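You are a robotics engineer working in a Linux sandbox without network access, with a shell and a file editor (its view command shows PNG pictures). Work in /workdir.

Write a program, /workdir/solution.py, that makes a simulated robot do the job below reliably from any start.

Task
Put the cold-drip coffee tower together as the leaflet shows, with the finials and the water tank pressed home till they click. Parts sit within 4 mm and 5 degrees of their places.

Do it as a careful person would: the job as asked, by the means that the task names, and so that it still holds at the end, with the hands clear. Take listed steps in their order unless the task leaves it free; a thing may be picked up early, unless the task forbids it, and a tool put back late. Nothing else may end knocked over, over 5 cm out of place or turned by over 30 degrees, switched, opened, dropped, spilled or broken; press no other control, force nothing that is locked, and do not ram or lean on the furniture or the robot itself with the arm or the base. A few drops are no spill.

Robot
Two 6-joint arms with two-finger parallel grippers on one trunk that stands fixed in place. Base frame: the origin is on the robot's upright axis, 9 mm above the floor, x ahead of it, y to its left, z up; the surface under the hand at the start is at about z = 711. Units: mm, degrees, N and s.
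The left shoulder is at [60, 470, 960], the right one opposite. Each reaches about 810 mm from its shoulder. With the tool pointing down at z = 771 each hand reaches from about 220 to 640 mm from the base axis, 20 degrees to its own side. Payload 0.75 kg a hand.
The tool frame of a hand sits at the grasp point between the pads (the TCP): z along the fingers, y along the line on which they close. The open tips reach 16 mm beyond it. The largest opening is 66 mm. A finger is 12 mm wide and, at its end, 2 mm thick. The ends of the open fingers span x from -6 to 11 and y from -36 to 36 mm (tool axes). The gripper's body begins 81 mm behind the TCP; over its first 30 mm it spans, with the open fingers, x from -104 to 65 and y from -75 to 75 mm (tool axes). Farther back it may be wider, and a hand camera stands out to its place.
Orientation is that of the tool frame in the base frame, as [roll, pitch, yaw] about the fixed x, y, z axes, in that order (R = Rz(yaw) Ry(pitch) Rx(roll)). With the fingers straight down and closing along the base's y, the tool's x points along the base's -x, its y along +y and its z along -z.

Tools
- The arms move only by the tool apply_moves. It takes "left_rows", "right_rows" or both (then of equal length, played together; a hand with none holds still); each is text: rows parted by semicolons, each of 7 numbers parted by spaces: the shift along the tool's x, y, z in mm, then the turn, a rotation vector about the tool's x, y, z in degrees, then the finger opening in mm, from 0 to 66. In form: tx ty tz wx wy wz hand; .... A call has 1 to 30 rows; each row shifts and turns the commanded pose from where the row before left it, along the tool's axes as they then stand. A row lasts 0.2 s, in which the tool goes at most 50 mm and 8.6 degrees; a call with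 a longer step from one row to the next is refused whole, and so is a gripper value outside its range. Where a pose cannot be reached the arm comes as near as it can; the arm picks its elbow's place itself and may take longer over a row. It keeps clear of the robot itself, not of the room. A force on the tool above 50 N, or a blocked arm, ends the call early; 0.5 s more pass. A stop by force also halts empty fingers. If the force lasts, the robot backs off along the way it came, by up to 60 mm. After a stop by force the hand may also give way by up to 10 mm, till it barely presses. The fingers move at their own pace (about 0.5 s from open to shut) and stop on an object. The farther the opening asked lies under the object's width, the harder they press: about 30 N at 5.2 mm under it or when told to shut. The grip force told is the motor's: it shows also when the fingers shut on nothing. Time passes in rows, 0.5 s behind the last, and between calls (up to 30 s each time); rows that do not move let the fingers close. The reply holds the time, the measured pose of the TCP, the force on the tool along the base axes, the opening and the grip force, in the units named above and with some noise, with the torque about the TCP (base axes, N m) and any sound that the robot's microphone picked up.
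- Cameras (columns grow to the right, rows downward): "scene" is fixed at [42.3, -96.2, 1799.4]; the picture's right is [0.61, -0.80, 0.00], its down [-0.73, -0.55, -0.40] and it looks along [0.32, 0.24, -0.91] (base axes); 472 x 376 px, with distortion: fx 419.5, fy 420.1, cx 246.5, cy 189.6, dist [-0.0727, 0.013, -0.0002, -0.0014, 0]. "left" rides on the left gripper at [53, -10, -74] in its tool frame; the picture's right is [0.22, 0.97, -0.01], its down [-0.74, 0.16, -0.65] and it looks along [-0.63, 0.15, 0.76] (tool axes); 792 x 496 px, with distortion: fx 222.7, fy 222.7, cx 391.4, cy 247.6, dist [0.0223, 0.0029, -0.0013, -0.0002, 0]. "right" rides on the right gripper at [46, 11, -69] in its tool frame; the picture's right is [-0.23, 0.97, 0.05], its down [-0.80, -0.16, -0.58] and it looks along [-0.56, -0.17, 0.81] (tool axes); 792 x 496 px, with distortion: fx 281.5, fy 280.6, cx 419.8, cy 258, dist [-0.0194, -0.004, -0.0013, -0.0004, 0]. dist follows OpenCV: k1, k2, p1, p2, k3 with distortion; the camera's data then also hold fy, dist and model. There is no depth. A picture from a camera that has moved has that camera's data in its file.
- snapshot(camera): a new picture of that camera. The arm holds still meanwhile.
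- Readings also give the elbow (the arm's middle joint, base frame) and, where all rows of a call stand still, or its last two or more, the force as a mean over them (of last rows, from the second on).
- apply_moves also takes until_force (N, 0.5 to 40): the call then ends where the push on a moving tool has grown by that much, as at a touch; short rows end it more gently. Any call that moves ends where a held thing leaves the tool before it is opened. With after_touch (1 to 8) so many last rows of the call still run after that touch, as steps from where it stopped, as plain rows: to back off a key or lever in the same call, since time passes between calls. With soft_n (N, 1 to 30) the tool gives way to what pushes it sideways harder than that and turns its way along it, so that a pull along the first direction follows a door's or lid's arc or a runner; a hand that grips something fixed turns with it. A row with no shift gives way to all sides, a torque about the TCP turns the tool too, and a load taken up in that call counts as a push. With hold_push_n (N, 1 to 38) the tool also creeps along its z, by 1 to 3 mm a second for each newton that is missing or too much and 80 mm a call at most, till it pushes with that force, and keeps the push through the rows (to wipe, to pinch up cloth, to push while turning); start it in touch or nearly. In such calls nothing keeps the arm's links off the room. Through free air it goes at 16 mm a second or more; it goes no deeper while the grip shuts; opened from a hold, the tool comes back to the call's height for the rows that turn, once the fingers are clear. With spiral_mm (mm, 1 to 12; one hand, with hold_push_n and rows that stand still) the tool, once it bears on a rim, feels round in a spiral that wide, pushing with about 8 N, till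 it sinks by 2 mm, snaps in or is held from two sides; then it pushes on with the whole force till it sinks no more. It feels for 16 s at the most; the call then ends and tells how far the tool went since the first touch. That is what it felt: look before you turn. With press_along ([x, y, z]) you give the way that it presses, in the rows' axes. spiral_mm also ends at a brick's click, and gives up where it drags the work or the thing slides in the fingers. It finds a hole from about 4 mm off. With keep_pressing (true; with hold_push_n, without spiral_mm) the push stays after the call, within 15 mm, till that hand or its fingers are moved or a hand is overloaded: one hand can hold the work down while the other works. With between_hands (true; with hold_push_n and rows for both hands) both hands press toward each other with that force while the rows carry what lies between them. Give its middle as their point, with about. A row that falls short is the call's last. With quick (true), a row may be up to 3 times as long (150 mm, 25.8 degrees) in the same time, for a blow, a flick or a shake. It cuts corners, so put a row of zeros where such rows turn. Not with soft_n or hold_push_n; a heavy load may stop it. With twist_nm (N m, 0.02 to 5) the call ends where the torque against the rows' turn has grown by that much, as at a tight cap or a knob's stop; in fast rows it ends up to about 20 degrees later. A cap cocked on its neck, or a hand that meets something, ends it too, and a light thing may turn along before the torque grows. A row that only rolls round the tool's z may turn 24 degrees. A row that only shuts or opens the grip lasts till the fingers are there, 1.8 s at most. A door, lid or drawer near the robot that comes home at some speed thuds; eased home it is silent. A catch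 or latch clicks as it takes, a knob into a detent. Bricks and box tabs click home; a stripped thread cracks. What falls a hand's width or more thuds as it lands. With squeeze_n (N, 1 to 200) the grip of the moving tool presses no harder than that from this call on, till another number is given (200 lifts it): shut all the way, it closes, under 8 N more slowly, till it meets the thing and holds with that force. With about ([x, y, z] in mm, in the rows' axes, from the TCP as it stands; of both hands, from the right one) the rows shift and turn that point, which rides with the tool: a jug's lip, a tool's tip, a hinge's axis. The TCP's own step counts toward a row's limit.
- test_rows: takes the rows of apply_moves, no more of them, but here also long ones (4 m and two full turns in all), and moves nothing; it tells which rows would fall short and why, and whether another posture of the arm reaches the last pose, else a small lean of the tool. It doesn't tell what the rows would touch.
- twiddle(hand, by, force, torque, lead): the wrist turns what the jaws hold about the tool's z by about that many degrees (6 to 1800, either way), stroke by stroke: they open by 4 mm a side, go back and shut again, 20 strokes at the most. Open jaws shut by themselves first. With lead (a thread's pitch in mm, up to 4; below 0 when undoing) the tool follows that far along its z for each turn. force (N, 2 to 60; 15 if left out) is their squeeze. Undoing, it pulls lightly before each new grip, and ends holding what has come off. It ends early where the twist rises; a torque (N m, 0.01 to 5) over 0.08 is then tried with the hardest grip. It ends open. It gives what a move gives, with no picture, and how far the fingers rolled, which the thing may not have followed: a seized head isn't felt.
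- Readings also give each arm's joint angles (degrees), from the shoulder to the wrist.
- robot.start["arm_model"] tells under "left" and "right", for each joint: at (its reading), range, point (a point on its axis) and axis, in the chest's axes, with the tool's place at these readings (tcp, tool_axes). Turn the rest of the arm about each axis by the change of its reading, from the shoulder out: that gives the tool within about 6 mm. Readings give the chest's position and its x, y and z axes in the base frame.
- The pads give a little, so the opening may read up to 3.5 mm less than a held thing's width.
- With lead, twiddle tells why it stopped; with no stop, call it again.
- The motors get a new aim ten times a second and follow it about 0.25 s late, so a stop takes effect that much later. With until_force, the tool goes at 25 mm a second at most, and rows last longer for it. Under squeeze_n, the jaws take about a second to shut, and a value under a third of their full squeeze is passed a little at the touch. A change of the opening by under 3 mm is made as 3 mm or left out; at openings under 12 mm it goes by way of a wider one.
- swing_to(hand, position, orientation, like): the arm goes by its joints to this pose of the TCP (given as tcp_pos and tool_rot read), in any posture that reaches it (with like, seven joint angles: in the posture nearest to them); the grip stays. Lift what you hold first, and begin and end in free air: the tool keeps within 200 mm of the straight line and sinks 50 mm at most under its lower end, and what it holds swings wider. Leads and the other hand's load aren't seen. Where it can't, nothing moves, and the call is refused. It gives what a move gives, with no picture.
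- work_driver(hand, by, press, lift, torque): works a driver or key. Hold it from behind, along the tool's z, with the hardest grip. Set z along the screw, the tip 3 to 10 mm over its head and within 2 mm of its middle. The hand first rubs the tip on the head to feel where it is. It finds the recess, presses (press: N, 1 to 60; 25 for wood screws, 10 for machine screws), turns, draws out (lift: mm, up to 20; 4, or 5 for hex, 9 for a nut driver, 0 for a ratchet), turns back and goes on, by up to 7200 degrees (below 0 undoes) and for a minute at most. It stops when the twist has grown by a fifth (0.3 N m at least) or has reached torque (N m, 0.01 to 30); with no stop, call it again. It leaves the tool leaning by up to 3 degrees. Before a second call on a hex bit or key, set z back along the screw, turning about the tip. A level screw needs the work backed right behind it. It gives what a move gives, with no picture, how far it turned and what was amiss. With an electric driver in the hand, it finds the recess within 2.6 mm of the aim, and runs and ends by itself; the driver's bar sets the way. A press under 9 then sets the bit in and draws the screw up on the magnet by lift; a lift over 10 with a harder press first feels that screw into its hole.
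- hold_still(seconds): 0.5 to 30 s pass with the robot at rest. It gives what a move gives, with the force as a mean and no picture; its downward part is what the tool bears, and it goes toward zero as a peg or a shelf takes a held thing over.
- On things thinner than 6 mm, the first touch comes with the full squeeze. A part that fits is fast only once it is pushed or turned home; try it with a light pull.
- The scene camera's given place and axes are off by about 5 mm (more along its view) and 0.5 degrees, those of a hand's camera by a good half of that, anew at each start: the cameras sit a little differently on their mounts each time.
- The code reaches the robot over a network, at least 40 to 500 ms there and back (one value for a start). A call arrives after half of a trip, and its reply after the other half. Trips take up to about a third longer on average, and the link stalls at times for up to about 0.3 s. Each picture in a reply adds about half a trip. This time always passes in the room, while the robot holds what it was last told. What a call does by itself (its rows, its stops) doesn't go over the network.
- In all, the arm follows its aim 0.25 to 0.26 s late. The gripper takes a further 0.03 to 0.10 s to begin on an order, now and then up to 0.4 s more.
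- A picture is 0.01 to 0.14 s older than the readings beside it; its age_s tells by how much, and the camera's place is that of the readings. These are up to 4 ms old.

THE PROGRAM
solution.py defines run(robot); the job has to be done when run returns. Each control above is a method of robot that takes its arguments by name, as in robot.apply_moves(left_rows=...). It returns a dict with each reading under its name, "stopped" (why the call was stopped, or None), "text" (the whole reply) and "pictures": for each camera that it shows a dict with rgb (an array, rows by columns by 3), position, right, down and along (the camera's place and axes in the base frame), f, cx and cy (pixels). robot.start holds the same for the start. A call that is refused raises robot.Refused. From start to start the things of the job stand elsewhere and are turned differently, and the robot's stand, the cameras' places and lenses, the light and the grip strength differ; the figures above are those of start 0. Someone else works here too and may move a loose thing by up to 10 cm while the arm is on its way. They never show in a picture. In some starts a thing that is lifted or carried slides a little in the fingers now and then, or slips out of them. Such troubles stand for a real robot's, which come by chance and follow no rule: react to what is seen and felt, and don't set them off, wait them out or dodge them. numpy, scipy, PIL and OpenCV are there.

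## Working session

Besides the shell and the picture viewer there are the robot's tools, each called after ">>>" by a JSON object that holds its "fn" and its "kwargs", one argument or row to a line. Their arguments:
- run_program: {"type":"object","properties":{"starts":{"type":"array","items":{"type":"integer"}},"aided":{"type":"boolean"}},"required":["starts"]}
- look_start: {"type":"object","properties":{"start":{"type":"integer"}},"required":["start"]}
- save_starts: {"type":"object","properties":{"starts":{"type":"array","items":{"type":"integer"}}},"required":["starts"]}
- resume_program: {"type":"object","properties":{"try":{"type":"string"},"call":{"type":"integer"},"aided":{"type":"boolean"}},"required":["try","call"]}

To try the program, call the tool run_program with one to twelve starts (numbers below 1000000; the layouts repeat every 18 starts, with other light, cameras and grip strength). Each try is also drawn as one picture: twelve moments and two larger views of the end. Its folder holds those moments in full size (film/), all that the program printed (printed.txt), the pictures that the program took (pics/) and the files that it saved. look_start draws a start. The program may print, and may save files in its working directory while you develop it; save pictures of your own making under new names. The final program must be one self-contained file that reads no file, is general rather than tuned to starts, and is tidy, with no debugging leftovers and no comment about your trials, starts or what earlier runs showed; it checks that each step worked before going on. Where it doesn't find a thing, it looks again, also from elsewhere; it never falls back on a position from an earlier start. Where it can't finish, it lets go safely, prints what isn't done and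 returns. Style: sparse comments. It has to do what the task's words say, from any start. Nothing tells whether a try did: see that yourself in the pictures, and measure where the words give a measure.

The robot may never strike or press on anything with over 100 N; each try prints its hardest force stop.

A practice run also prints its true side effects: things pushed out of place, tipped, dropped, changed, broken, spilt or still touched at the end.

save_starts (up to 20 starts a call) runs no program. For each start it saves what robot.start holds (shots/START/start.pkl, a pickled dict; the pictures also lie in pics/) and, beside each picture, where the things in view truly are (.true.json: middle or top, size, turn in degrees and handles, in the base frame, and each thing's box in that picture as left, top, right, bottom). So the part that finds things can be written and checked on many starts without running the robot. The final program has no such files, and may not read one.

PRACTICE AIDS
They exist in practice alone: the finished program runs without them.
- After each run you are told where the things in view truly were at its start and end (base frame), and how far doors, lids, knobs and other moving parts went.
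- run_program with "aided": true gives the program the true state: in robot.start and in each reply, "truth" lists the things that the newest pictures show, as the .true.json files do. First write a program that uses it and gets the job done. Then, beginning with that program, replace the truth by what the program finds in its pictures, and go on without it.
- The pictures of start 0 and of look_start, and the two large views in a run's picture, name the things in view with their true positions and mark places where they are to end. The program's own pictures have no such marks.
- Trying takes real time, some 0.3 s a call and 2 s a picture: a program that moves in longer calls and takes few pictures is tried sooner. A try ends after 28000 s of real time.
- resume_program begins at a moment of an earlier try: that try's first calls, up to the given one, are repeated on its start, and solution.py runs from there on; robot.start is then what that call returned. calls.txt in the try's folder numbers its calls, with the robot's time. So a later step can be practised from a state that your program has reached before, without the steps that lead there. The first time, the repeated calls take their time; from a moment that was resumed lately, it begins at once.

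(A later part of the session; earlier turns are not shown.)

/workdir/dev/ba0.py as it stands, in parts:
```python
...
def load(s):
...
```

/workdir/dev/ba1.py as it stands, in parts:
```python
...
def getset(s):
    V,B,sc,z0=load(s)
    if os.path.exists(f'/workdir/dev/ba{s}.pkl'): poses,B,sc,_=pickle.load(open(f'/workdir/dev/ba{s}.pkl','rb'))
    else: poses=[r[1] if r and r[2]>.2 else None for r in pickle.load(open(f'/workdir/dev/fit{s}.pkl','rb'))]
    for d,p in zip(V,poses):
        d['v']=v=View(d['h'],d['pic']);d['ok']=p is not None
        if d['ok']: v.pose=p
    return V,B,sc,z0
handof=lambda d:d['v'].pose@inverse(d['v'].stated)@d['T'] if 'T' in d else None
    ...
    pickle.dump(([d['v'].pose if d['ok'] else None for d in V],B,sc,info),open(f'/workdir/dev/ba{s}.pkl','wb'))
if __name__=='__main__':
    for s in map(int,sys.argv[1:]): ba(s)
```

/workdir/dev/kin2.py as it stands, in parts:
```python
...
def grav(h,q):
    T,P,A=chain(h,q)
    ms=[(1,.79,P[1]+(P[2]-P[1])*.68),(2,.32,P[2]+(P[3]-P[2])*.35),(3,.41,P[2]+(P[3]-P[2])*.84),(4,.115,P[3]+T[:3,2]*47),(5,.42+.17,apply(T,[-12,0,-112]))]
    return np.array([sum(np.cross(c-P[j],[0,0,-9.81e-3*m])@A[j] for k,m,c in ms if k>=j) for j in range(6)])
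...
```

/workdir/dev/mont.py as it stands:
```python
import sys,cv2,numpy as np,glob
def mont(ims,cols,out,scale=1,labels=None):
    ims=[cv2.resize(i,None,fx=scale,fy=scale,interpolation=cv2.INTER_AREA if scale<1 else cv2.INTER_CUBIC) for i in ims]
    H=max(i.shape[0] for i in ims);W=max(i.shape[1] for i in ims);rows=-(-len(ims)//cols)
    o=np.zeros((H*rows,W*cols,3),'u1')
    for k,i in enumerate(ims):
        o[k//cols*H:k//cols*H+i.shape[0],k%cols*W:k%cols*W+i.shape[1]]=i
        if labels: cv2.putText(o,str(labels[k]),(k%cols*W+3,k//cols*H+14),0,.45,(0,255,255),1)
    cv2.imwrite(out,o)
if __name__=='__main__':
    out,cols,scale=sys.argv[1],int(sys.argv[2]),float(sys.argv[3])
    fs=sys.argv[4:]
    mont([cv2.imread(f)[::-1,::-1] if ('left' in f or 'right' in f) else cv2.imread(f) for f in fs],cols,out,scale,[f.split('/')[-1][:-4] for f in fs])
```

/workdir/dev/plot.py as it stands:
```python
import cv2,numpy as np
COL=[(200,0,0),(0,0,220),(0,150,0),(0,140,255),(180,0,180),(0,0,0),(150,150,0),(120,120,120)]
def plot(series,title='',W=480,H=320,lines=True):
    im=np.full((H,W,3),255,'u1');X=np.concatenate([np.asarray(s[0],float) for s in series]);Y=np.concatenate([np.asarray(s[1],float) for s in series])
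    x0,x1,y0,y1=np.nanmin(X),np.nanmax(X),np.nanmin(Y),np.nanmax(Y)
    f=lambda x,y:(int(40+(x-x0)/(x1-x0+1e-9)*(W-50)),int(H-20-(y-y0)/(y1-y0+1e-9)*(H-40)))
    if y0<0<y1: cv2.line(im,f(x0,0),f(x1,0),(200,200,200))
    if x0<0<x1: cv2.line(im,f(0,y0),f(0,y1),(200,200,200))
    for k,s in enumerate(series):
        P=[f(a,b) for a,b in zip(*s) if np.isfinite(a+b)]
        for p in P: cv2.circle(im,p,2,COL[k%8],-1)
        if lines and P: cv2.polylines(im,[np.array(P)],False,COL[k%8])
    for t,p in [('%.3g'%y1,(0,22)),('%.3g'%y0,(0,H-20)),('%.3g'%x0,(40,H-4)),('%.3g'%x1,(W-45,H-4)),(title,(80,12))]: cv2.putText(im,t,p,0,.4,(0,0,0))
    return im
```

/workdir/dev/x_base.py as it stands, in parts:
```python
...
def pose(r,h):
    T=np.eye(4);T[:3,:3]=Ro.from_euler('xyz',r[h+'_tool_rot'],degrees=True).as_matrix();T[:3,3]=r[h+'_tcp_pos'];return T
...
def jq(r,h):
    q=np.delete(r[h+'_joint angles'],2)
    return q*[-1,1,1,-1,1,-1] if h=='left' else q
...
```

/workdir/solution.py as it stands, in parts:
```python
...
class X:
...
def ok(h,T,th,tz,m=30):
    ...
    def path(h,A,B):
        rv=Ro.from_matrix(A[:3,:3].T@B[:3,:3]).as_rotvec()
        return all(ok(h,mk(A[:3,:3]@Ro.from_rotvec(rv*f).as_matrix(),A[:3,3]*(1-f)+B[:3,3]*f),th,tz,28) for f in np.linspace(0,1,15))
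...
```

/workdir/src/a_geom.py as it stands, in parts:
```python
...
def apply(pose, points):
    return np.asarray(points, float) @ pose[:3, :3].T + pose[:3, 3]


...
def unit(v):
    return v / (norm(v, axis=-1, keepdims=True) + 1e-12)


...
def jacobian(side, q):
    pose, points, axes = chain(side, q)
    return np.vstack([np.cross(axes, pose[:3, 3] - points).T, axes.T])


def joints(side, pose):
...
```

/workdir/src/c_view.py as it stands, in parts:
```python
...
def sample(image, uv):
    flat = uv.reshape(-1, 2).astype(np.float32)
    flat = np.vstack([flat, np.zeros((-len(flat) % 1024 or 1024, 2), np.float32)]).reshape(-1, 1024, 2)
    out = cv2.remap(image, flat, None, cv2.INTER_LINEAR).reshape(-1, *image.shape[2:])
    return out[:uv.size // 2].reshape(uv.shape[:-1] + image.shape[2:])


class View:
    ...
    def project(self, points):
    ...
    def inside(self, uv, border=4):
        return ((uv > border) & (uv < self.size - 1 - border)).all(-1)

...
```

```bash
cd /workdir/dev && export OMP_NUM_THREADS=1 OPENBLAS_NUM_THREADS=1
cat > stiff.py <<'E'
from lib import *
import os
from x_base import jq,pose
if not os.path.exists('moves.pkl'):
    D=[]
    for f in sorted(glob.glob('../runs/00[3-7]*/log.pkl')):
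        L=pickle.load(open(f,'rb'));prev={};sw=set();pc=None
        for tag,r,cmd in L:
            if 'left_force' not in r: continue
            for h in HANDS:
                q=jq(r,h)*DEG
                moved=pc is not None and abs(pc[h]-cmd[h]).max()>1e-6
                if tag=='swing' and moved: sw.add(h)
                if 'hand ou' in r.get('text','') or r.get('stopped'): sw.discard(h)
                if h in sw and moved: D.append(dict(f=f,h=h,tag=tag,q=q,qc=joints(h,cmd[h]),dq=q-prev[h],F=np.r_[r[h+'_force'],np.array(r[h+'_torque'])*1000],dt=r['time_s']-t,T=pose(r,h)))
                prev[h]=q
            pc=cmd;t=r['time_s']
    pickle.dump(D,open('moves.pkl','wb'))
D=pickle.load(open('moves.pkl','rb'))
D=[d for d in D if abs(d['q']-d['qc']).max()<6*DEG]
print(len(D));print([(round(abs(d['dq']).max()/DEG),round(d['dt'],1)) for d in D if d['tag']=='swing'][:60:2])
E=np.array([d['q']-d['qc'] for d in D]);tau=np.array([jacobian(d['h'],d['q']).T@d['F']/1000 for d in D]);dq=np.array([d['dq'] for d in D])
from kin2 import grav
G=np.array([grav(d['h'],d['q']) for d in D])
ims=[]
fs=sorted(set(d['f'] for d in D if '007' in d['f']));ff=np.array([d['f'] for d in D])
for j in range(6):
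    ims.append(plot([(E[ff==f,j]/DEG,tau[ff==f,j]) for f in fs],f'tau vs e {j}',lines=False))
    A=np.c_[E[:,j],G[:,j],np.ones(len(E))];c=np.linalg.lstsq(A,tau[:,j],rcond=None)[0];print(j,c,(A@c-tau[:,j]).std())
for j in range(6):
    ims.append(plot([((G[m,j] if j else dq[m,j]),E[m,j]/DEG) for m in (dq[:,j]>1*DEG,dq[:,j]<-1*DEG)],f'e vs grav {j}',lines=False))
mont(ims,3,'../v/a.png')
print(D[5]['T'],D[5]['q']/DEG)
E
python3 stiff.py; python3 - <<'E'
import pickle
L=pickle.load(open('/workdir/runs/006_start3/log.pkl','rb'))
r=L[5][1];print({k:v for k,v in r.items() if k not in('pictures','truth')})
print({k:v for k,v in L[0][1]['pictures']['left'].items() if k!='rgb'})
E
```

```text
994
[(42, 1.7), (0, 0.9), (3, 0.9), (43, 1.7), (1, 0.9), (3, 0.9), (3, 0.9), (2, 0.9), (47, 1.7), (0, 0.8), (3, 0.9), (43, 1.6), (1, 0.9), (2, 0.8), (1, 0.8), (2, 0.8), (12, 1.1), (25, 1.6), (47, 2.0), (90, 2.7), (119, 3.0), (242, 5.7), (25, 1.4), (99, 2.2), (47, 1.8), (90, 2.2), (119, 2.6), (242, 5.2), (28, 1.3), (60, 1.6)]
0 [ 6.3  0.  -0. ] 0.27546330752093123
1 [20.11 -0.01 -0.22] 0.5088903013874756
2 [81.23 -0.08 -0.15] 0.5867989598009195
3 [-1.35 -0.02  0.  ] 0.09144157369202234
4 [-8.57 -0.19  0.  ] 0.5070165556812347
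5 [-0.21 -0.1  -0.  ] 0.026145575300257906
[[ -0.51  -0.82   0.26 377.9 ]
 [ -0.71   0.58   0.4  -44.1 ]
 [ -0.48   0.02  -0.88 981.7 ]
 [  0.     0.     0.     1.  ]] [52.5 17.1 86.9  2.9 47.6 -3.5]
{'stopped': None, 'text': 'time_s: 6.5\nleft_tcp_pos: [303.2, 550.0, 1044.3]\nleft_tool_rot: [-179.6, -0.8, -179.9]\nleft_force: [3.2, 1.3, 1.6]\nleft_torque: [0.01, -0.11, 0.04]\nleft_grip_width: 66.1\nleft_grip_force: 0.0\nleft_joint angles: [-18.3, -18.7, 0.0, 112.4, 0.1, 87.3, -18.3]\nleft_elbow: [22.0, 457.0, 1263.1]\nright_tcp_pos: [376.1, -43.8, 979.6]\nright_tool_rot: [-179.2, 28.0, -123.5]\nright_force: [-0.8, -1.9, -1.6]\nright_torque: [0.06, -0.02, -0.02]\nright_grip_width: 66.1\nright_grip_force: 0.0\nright_joint angles: [53.2, 17.2, 0.0, 86.8, 1.0, 48.0, -3.6]\nright_elbow: [147.2, -353.1, 1229.0]\nchest position: [0.2, -0.1, 960.1]\nchest axes: [[1.0, 0.0, 0.0], [0.0, 1.0, 0.0], [0.0, 0.0, 1.0]]', 'time_s': 6.5, 'left_tcp_pos': [303.2, 550.0, 1044.3], 'left_tool_rot': [-179.6, -0.8, -179.9], 'left_force': [3.2, 1.3, 1.6], 'left_torque': [0.01, -0.11, 0.04], 'left_grip_width': 66.1, 'left_grip_force': 0.0, 'left_joint angles': [-18.3, -18.7, 0.0, 112.4, 0.1, 87.3, -18.3], 'left_elbow': [22.0, 457.0, 1263.1], 'right_tcp_pos': [376.1, -43.8, 979.6], 'right_tool_rot': [-179.2, 28.0, -123.5], 'right_force': [-0.8, -1.9, -1.6], 'right_torque': [0.06, -0.02, -0.02], 'right_grip_width': 66.1, 'right_grip_force': 0.0, 'right_joint angles': [53.2, 17.2, 0.0, 86.8, 1.0, 48.0, -3.6], 'right_elbow': [147.2, -353.1, 1229.0], 'chest position': [0.2, -0.1, 960.1], 'chest axes': [[1.0, 0.0, 0.0], [0.0, 1.0, 0.0], [0.0, 0.0, 1.0]], 'real': 0.6777687072753906}
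{'position': array([ 369.1,  261. , 1032.6]), 'right': array([-0.209 ,  0.9755,  0.0702]), 'down': array([0.8191, 0.1354, 0.5574]), 'along': array([ 0.5343,  0.1739, -0.8272]), 'f': 262.7, 'cx': 397.0, 'cy': 251.6, 'fy': 262.9, 'dist': array([-0.0435,  0.0039, -0.0002, -0.0005,  0.    ]), 'model': 'radial', 'age_s': 0.091}
```

View /workdir/v/a.png

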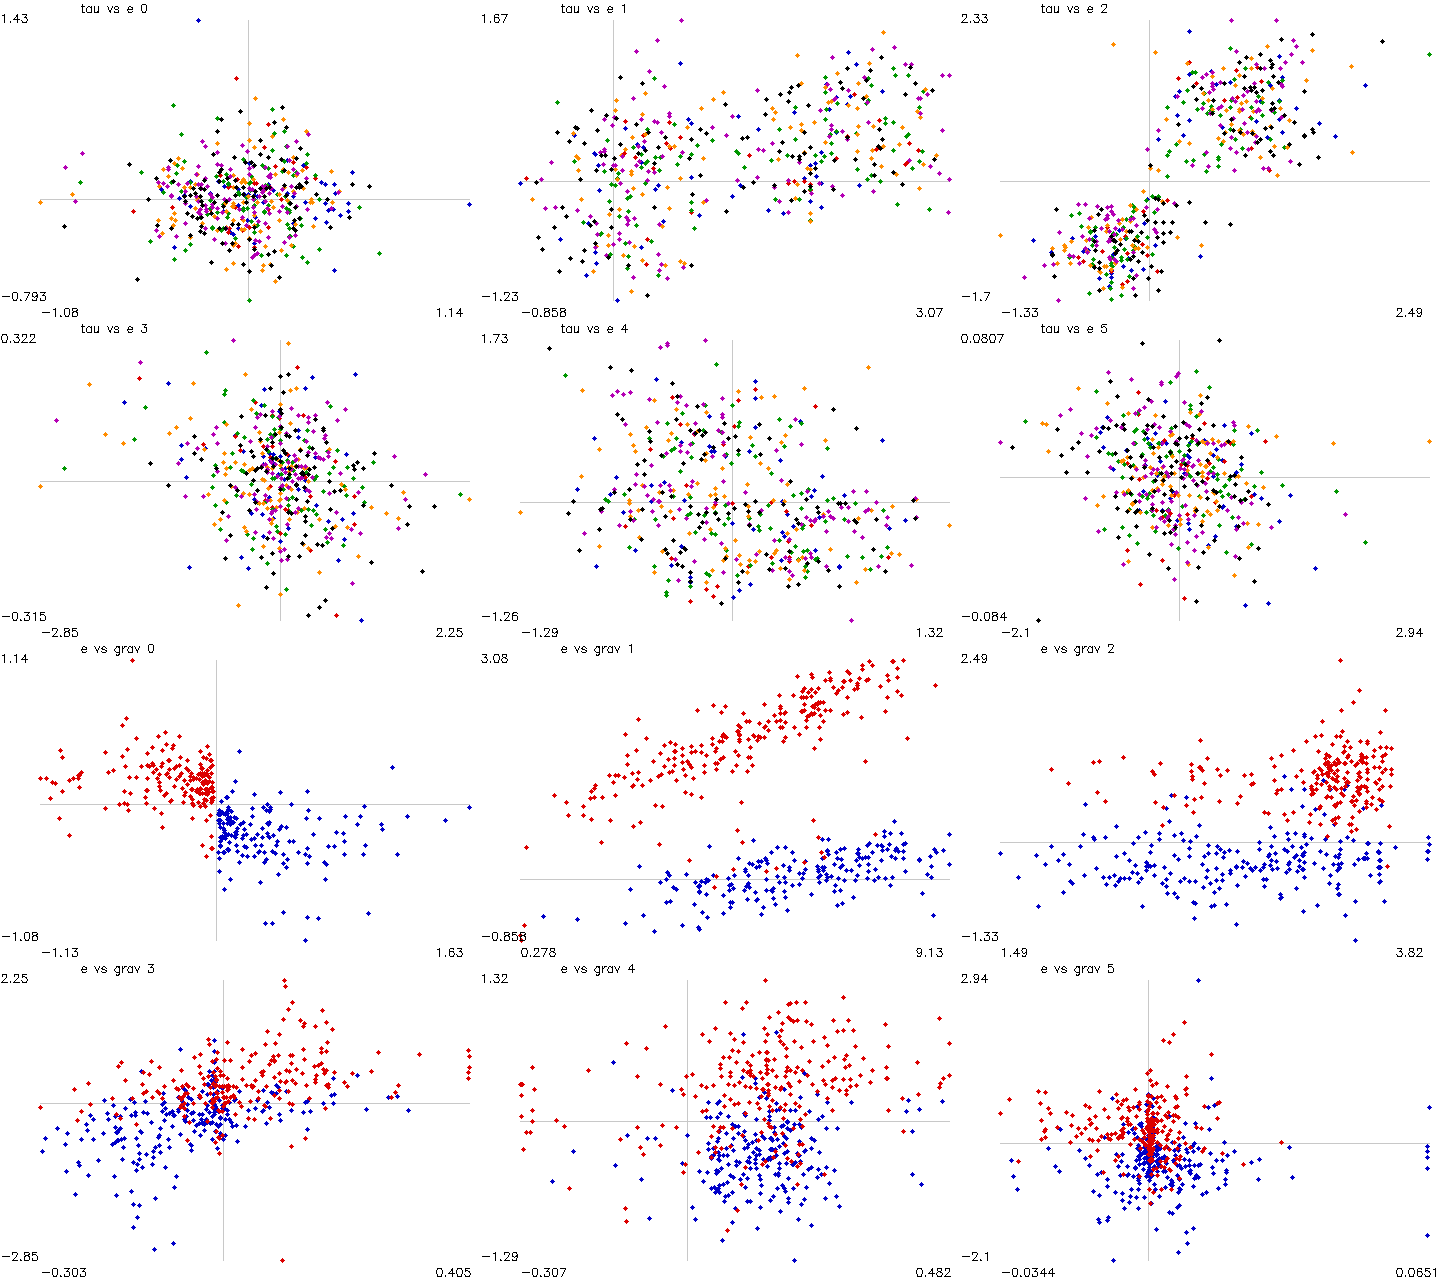

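```bash
cd /workdir/dev && export OMP_NUM_THREADS=1 OPENBLAS_NUM_THREADS=1 && cat > t.py <<'E'
from lib import *
D=pickle.load(open('moves.pkl','rb'))
ims=[]
for f in ['../runs/007_start14/log.pkl','../runs/006_start14/log.pkl','../runs/005_start14/log.pkl']:
  L=[d for d in D if d['f']==f and d['h']=='right']
  if not L: continue
  E=np.array([d['q']-d['qc'] for d in L])/DEG;dq=np.array([d['dq'] for d in L])/DEG;n=np.arange(len(L));sw=np.array([d['tag']=='swing' for d in L])
  for j in (0,2,4):
    ims.append(plot([(n[m],E[m,j].clip(-2,2)) for m in (dq[:,j]>.05,dq[:,j]<-.05,sw,abs(dq[:,j])<=.05)],f'{f[8:20]} e{j}',lines=False))
mont(ims,3,'../v/a.png')
E
python3 t.py; tail -32 ../runs/006_start14/solution.py
```

```text
def jq(r,h):
    q=np.delete(r[h+'_joint angles'],2)
    return q*[-1,1,1,-1,1,-1] if h=='left' else q
def swing(x,h,T):
    t=time.time();q=ik(h,T);q=q*[-1,1,1,-1,1,-1] if h=='left' else q
    x.cmd[h]=T.copy()
    r=x.keep('swing',x.r.swing_to(hand=h,position=T[:3,3].tolist(),orientation=Ro.from_matrix(T[:3,:3]).as_euler('xyz',degrees=True).tolist(),like=np.insert(q,2,0).tolist()))
    r['real']=time.time()-t
    return r
def run(robot):
    x=X(robot)
    import builtins,io,contextlib
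    try:
      t=time.time()
      with contextlib.redirect_stdout(io.StringIO()):
        swing(x,'left',mk(down(0),[300,550,1050]))
        h='right'
        rng=np.random.default_rng(0)
        for T in [mk(down(55,30),[380,-50,1000]),mk(down(30,10),[330,-300,860]),mk(down(55,50),[450,60,900])]:
            swing(x,h,T);x.keep('still',robot.hold_still(seconds=1))
            q=ik(h,x.cmd[h])
            for i in range(4):
                swing(x,h,fk(h,q+rng.normal(size=6)*1))
            x.go(h,fk(h,q))
            for d in [.3]*14+[-.3]*14+[.05]*40:
                q+=d;x.go(h,fk(h,q));x.keep('still',robot.hold_still(seconds=.5))
            for i in range(12):
                x.go(h,fk(h,q+rng.normal(size=6)*2));x.keep('still',robot.hold_still(seconds=.5))
            x.keep('still',robot.hold_still(seconds=10))
      print(time.time()-t)
    finally:
        x.save()
```

View /workdir/v/a.png

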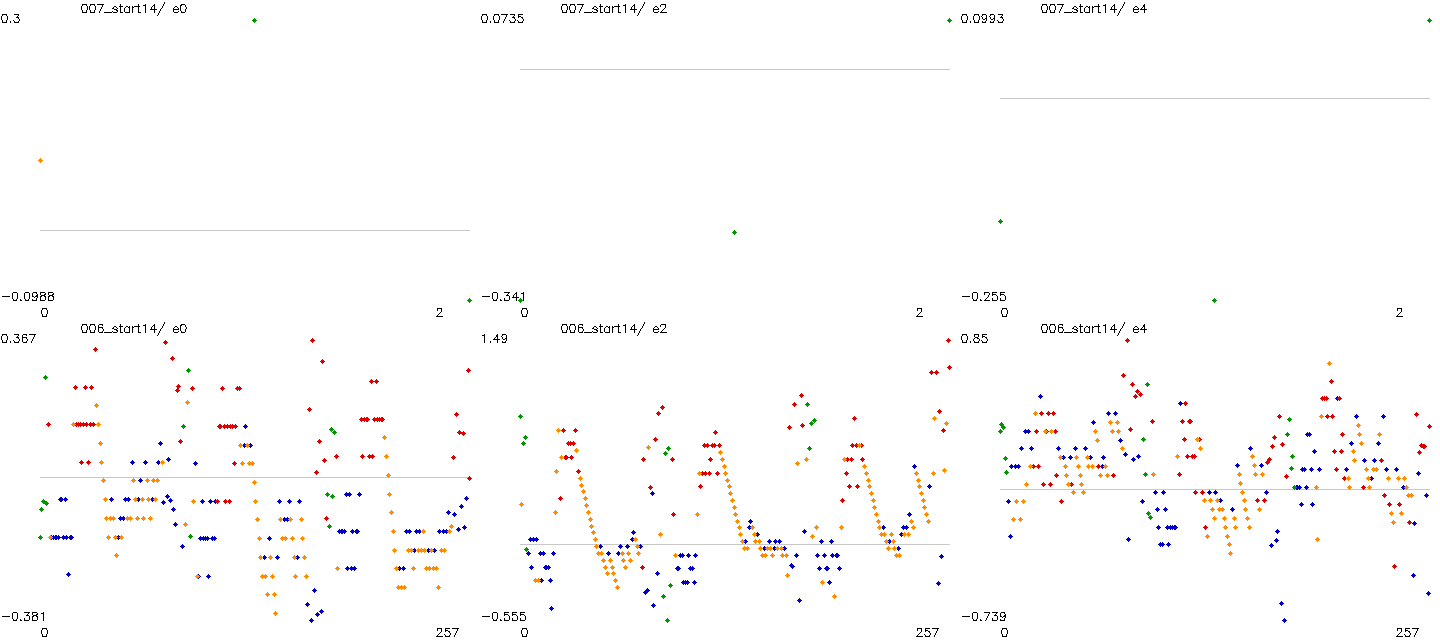

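```bash
cd /workdir/dev && export OMP_NUM_THREADS=1 OPENBLAS_NUM_THREADS=1 && cat > ortho.py <<'E'
from ba1 import *
def handmask(d):
    v=d['v'];m=np.zeros(v.rgb.shape[:2],'u1');H=handof(d)
    if H is None: return m
    for sg in(1,-1):
        for C in FINGER:
            c=(C.corners+[0,d['w']/2,0])*[1,sg,1];c=(c[:,None,None]+(c[None,:,None]-c[:,None,None])*np.linspace(0,1,5)[:,None]).reshape(-1,3)
            uv=v.project(apply(H,c));cv2.fillConvexPoly(m,cv2.convexHull(uv.astype('i4')),1)
    return cv2.dilate(m,np.ones((21,21),'u1'))
def ortho(V,P,maxd=700):
    st=[]
    for d in V:
        if not d['ok'] or 'T' not in d: continue
        v=d['v'];uv=v.project(P)
        if 'm' not in d: d['m']=handmask(d)
        r=P-v.pose[:3,3];ok=v.inside(uv)&(sample(d['m'],uv)==0)&(norm(r,axis=-1)<maxd)&(-unit(r)[...,2]>.35)
        st.append(np.where(ok[...,None],sample(v.rgb,uv),np.nan).astype('f2'))
    st=np.sort(np.array(st),0);n=(~np.isnan(st)).sum(0)
    return np.nan_to_num(np.take_along_axis(st,(n//2)[None],0)[0]).astype('u1')[...,::-1].copy()
if __name__=='__main__':
  ims=[]
  for s in map(int,sys.argv[1:]):
    V,B,sc,z0=getset(s)
    X,Y=np.meshgrid(np.arange(800,160,-2.),np.arange(800,-700,-2.),indexing='ij')
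    im=ortho(V,np.dstack([X,Y,0*X+z0]))
    for x in range(200,800,100): cv2.putText(im,str(x),(0,(800-x)//2),0,.35,(0,255,255));im[(800-x)//2,::10]=255
    for y in range(-600,800,100): cv2.putText(im,str(y),((800-y)//2,315),0,.35,(0,255,255));im[::10,(800-y)//2]=255
    ims.append(im)
  mont(ims,2,'../v/a.png',1,sys.argv[1:])
E
time python3 ortho.py 14 16 9 3 0 7
```

```text
real	0m15.644s
user	0m13.467s
sys	0m1.554s
```

View /workdir/v/a.png

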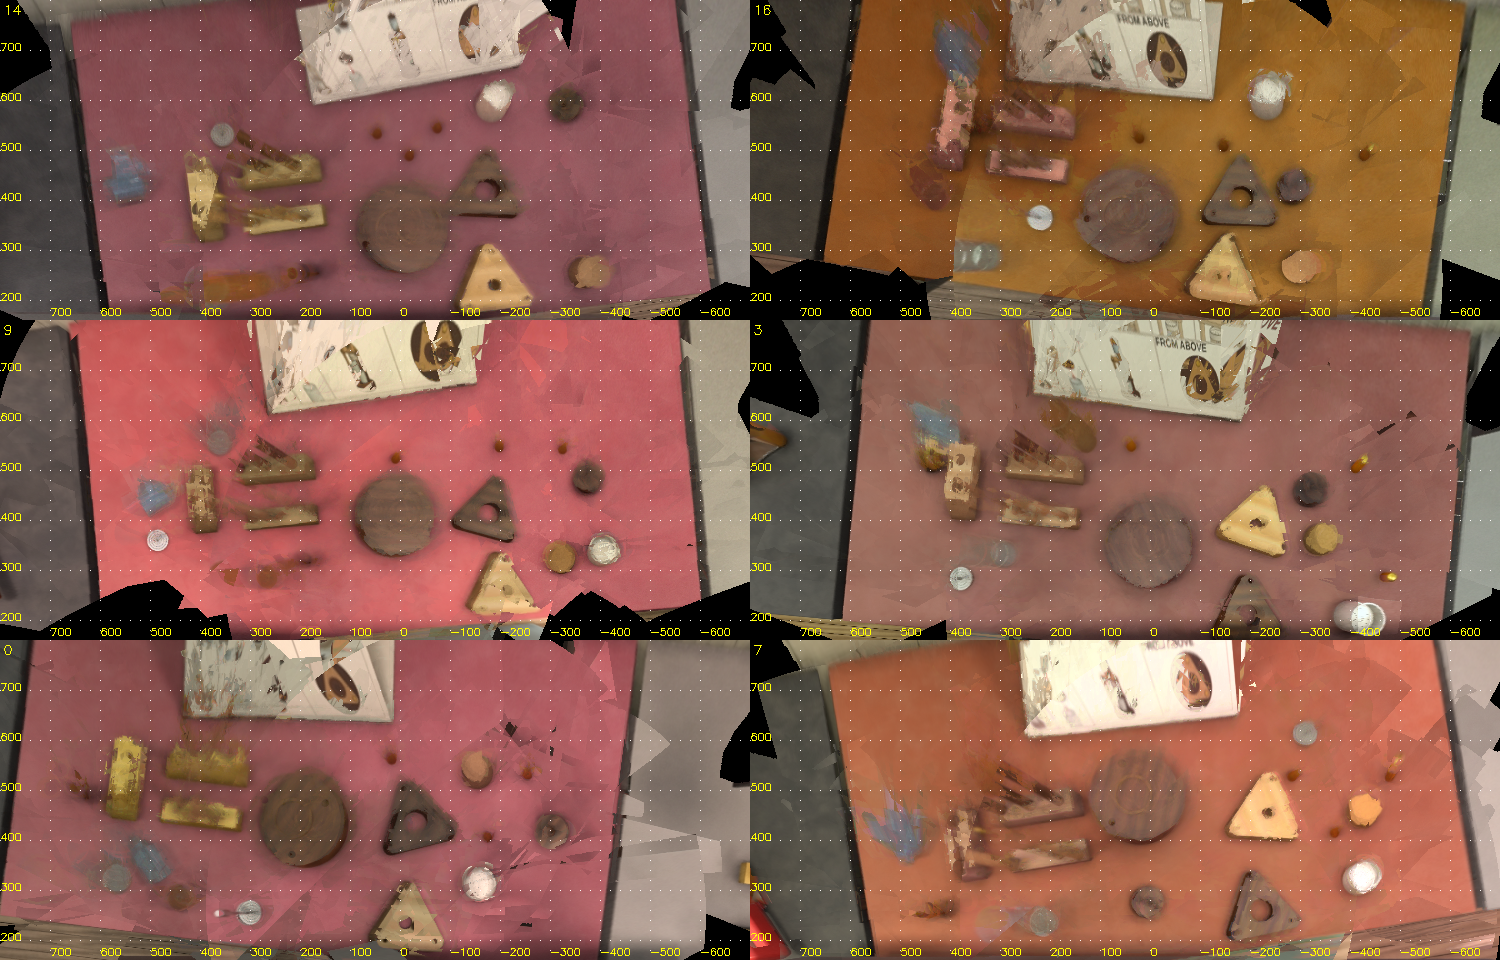

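```bash
cd /workdir/dev && export OMP_NUM_THREADS=1 OPENBLAS_NUM_THREADS=1 && cat > t.py <<'E'
from lib import *
from x_base import jq,pose
from kin2 import grav
R=[];S={'go':[],'swing':[]}
for f in sorted(glob.glob('../runs/00[5-7]*/log.pkl')):
    L=pickle.load(open(f,'rb'));L=[l for l in L if 'left_force' in l[1]];sw=set()
    for i in range(2,len(L)):
        tag,r,cmd=L[i]
        for h in HANDS:
            if tag=='swing' and abs(cmd[h]-L[i-1][2][h]).max()>1e-6: sw.add(h)
            if h+' hand ou' in r['text']: sw.discard(h); 
            if tag=='still' and abs(cmd[h]-L[i-2][2][h]).max()>5:
                q,q1,q2=[jq(L[i-k][1],h) for k in range(3)]
                S[L[i-1][0]].append(q-q1)
                if h in sw: R.append((q-joints(h,cmd[h])/DEG,q-q2,grav(h,q*DEG),f))
for k in S: print(k,len(S[k]),np.abs(S[k]).mean(0),np.abs(S[k]).max(0))
E,D,G=[np.array([r[k] for r in R]) for k in range(3)]
ok=abs(E).max(1)<5
for j in range(6):
    for sg in (1,-1):
        m=ok&(D[:,j]*sg>.5);A=np.c_[np.ones(m.sum()),G[m,j]];c=np.linalg.lstsq(A,E[m,j],rcond=None)[0];print(j,sg,m.sum(),c,E[m,j].mean().round(2),(A@c-E[m,j]).std().round(2))
print(set(l for f in glob.glob('../runs/007*/calls.txt') for l in open(f) if 'short' in l or 'reach' in l).pop()[-400:])
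E
python3 t.py
```

```text
go 485 [0.05 0.09 0.11 0.23 0.14 0.17] [0.5 0.6 1.  1.8 0.8 2. ]
swing 6 [0.03 0.03 0.12 0.07 0.07 0.1 ] [0.1 0.1 0.2 0.2 0.1 0.4]
0 1 91 [-0.14  0.  ] -0.14 0.15
0 -1 98 [0.11 0.  ] 0.11 0.18
1 1 98 [-0.16  0.06] 0.24 0.2
1 -1 86 [0.82 0.22] 2.2 0.58
2 1 114 [-0.36  0.1 ] -0.1 0.3
2 -1 92 [0.47 0.1 ] 0.77 0.35
3 1 113 [-0.08  0.38] -0.09 0.37
3 -1 122 [0.03 0.42] 0.04 0.53
4 1 93 [-0.33  1.01] -0.15 0.3
4 -1 131 [0.01 0.69] 0.12 0.29
5 1 117 [-0.16 17.61] -0.13 0.53
5 -1 114 [ 0.04 -6.94] 0.03 0.45Traceback (most recent call last):
  File "/workdir/dev/t.py", line 22, in <module>
    print(set(l for f in glob.glob('../runs/007*/calls.txt') for l in open(f) if 'short' in l or 'reach' in l).pop()[-400:])
          ~~~~~~~~~~~~~~~~~~~~~~~~~~~~~~~~~~~~~~~~~~~~~~~~~~~~~~~~~~~~~~~~~~~~~~~~~~~~~~~~~~~~~~~~~~~~~~~~~~~~~~~~^^
KeyError: 'pop from an empty set'
```

```bash
cd /workdir/dev && export OMP_NUM_THREADS=1 OPENBLAS_NUM_THREADS=1 && cat > t.py <<'E'
from lib import *
from x_base import jq,pose
L=pickle.load(open('../runs/007_start9/log.pkl','rb'));L=[l for l in L if 'left_force' in l[1]];h='left'
for i in range(1,34):
    tag,r,cmd=L[i];print(tag[:4],round(r['time_s']-L[i-1][1]['time_s'],1),(jq(r,h)-jq(L[i-1][1],h)).round(0),(jq(r,h)-joints(h,cmd[h])/DEG).round(1),gap(cmd[h],pose(r,h))[:3].round(1))
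E
python3 t.py
```

```text
swin 1.5 [ 27. -18.   8.  -0.   1.  27.] [-0.3  1.8 -0.1 -0.  -0.3 -0.1] [ 3.6 -1.3 -9.2]
swin 2.9 [0. 0. 0. 0. 0. 0.] [-0.2  1.8 -0.1 -0.  -0.2 -0. ] [ 3.4 -0.8 -9.2]
go 2.8 [ 0. -0.  0.  0.  0.  0.] [-0.1  1.6  0.1 -0.  -0.2  0.1] [ 2.2 -0.3 -9. ]
go 3.3 [-54.  38. -31.   1. -25. -52.] [ 0.2 -0.   1.  -0.3  0.6  0.2] [-3.3  5.7 -7.4]
go 1.7 [  0.  13.   9.   1. -23.  -1.] [ 0.2  0.1  0.1 -0.5  0.5  0.4] [-0.7  2.9 -2.2]
stil 1.5 [ 0.  0.  0.  0. -0.  0.] [ 0.2  0.2  0.1 -0.5  0.4  0.4] [-0.9  3.  -3.7]
go 2.3 [ -0. -11.  -9.  -0.  22.   0.] [-0.   2.3  1.5  0.4 -0.8 -0.5] [ -2.6   4.9 -31.8]
go 2.2 [ 4. -4.  4. -7.  3. 56.] [-0.2  2.5 -0.   0.3 -0.1 -0.6] [ -1.3  -0.2 -24.1]
go 1.8 [  0.  10.  10.  -3. -22.   4.] [-0.1  0.3 -0.1  1.   0.4 -1.1] [-0.9  1.9 -2.4]
stil 1.4 [ 0.  0.  0. -0. -0.  0.] [-0.1  0.4 -0.1  0.9  0.2 -1. ] [-0.9  1.5 -3.4]
go 2.4 [ -5.   0.   0.  17.   1. -47.] [ 0.2  0.7  0.7 -0.3 -0.6  0.6] [-1.7  4.8 -9.6]
stil 1.5 [-0.  0.  0.  0.  0. -0.] [ 0.1  0.7  0.7 -0.1 -0.5  0.5] [-1.7  4.9 -9.6]
go 2.0 [ -4.  -2.  14.  25. -12. -16.] [ 0.   2.9 -0.8 -1.5  0.7  0.7] [ -2.5   5.4 -22.2]
stil 1.4 [-0. -0.  0.  1.  0. -1.] [-0.1  2.8 -0.5 -0.2  0.7  0. ] [ -3.3   6.4 -22.3]
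go 3.5 [  4.  -1. -13. -36.  20. 106.] [-0.2  0.7  0.7  0.3 -0.3 -0.4] [-4.3  3.8 -9.5]
stil 1.4 [ 0.  0. -0.  0.  0.  0.] [-0.1  0.7  0.5  0.3  0.  -0.3] [-3.8  3.6 -8.7]
go 3.1 [  -9.   -4.   18.   64.  -18. -126.] [ 0.2  2.4 -0.3 -0.9 -0.3  0.9] [ -1.3   4.2 -19.4]
stil 1.4 [ 0.  0.  0.  0.  0. -0.] [ 0.2  2.4 -0.3 -0.5 -0.2  0.7] [ -1.3   4.  -19.2]
go 3.2 [  6.  20. -56. -56.  48.   9.] [-0.1  0.3  1.2  0.2 -0.6  0.3] [-2.7  2.8 -8.2]
stil 1.4 [ 0.  0. -1. -0.  0.  0.] [-0.   0.6  0.6 -0.1 -0.2  0.3] [-2.1  2.2 -8.4]
go 4.1 [ 19. -22.  51. -52. -35. 155.] [-0.2  2.4 -0.3  0.3 -0.3 -0.3] [ -2.5   1.6 -19. ]
stil 1.4 [ 0.  0.  0. -0.  0.  0.] [-0.2  2.4 -0.3  0.1 -0.2 -0.1] [ -2.7   1.7 -18.9]
go 3.7 [ -14.    6.  -24.   47.   28. -119.] [ 0.2  0.4  0.5 -0.2 -0.   0.2] [-1.6  3.3 -5.9]
stil 1.4 [-0.  0. -0.  0.  0. -0.] [0.1 0.5 0.4 0.  0.2 0.1] [-1.7  3.4 -5.9]
go 3.1 [ 13.  -6.  15. -20. -26.  82.] [-0.3  2.4  0.1  0.6  0.1 -0.7] [ -5.1   2.9 -22.2]
stil 1.4 [ 0.  0.  0. -0. -0.  0.] [-0.2  2.4  0.2  0.3 -0.  -0.5] [ -4.9   2.7 -21.9]
go 1.9 [ 0. -6. -6.  3. 11. -4.] [-0.2  2.3  1.4  0.  -1.   0.2] [ -4.1   2.5 -27.6]
go 3.4 [ 36.   1.  -8.   5.  18. -64.] [-0.2 -0.1  1.1  0.1 -0.3  0.1] [-4.8 -1.7 -5.1]
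go 1.7 [  0.  11.  10.  -2. -20.   4.] [-0.1 -0.   0.1  0.3  0.4 -0.4] [-2.2 -0.2 -0.7]
stil 1.4 [ 0.  0.  0.  0. -0.  0.] [-0.1  0.1  0.1  0.3  0.1 -0.3] [-2.2 -0.1 -1.3]
go 2.7 [  5.  -7.  22. -36. -28.  82.] [-0.   2.1  0.   0.6  0.5 -0.3] [ -7.7  -1.1 -17.8]
stil 1.4 [ 0.  0.  0. -1. -0.  1.] [-0.   2.1  0.3 -0.3  0.2  0.4] [ -7.8  -0.7 -17.9]
go 2.3 [  0. -15.  -7.  26.  19. -29.] [ 0.1  2.1  1.4 -0.5 -0.7  0.7] [ -5.9   0.4 -24.8]
```

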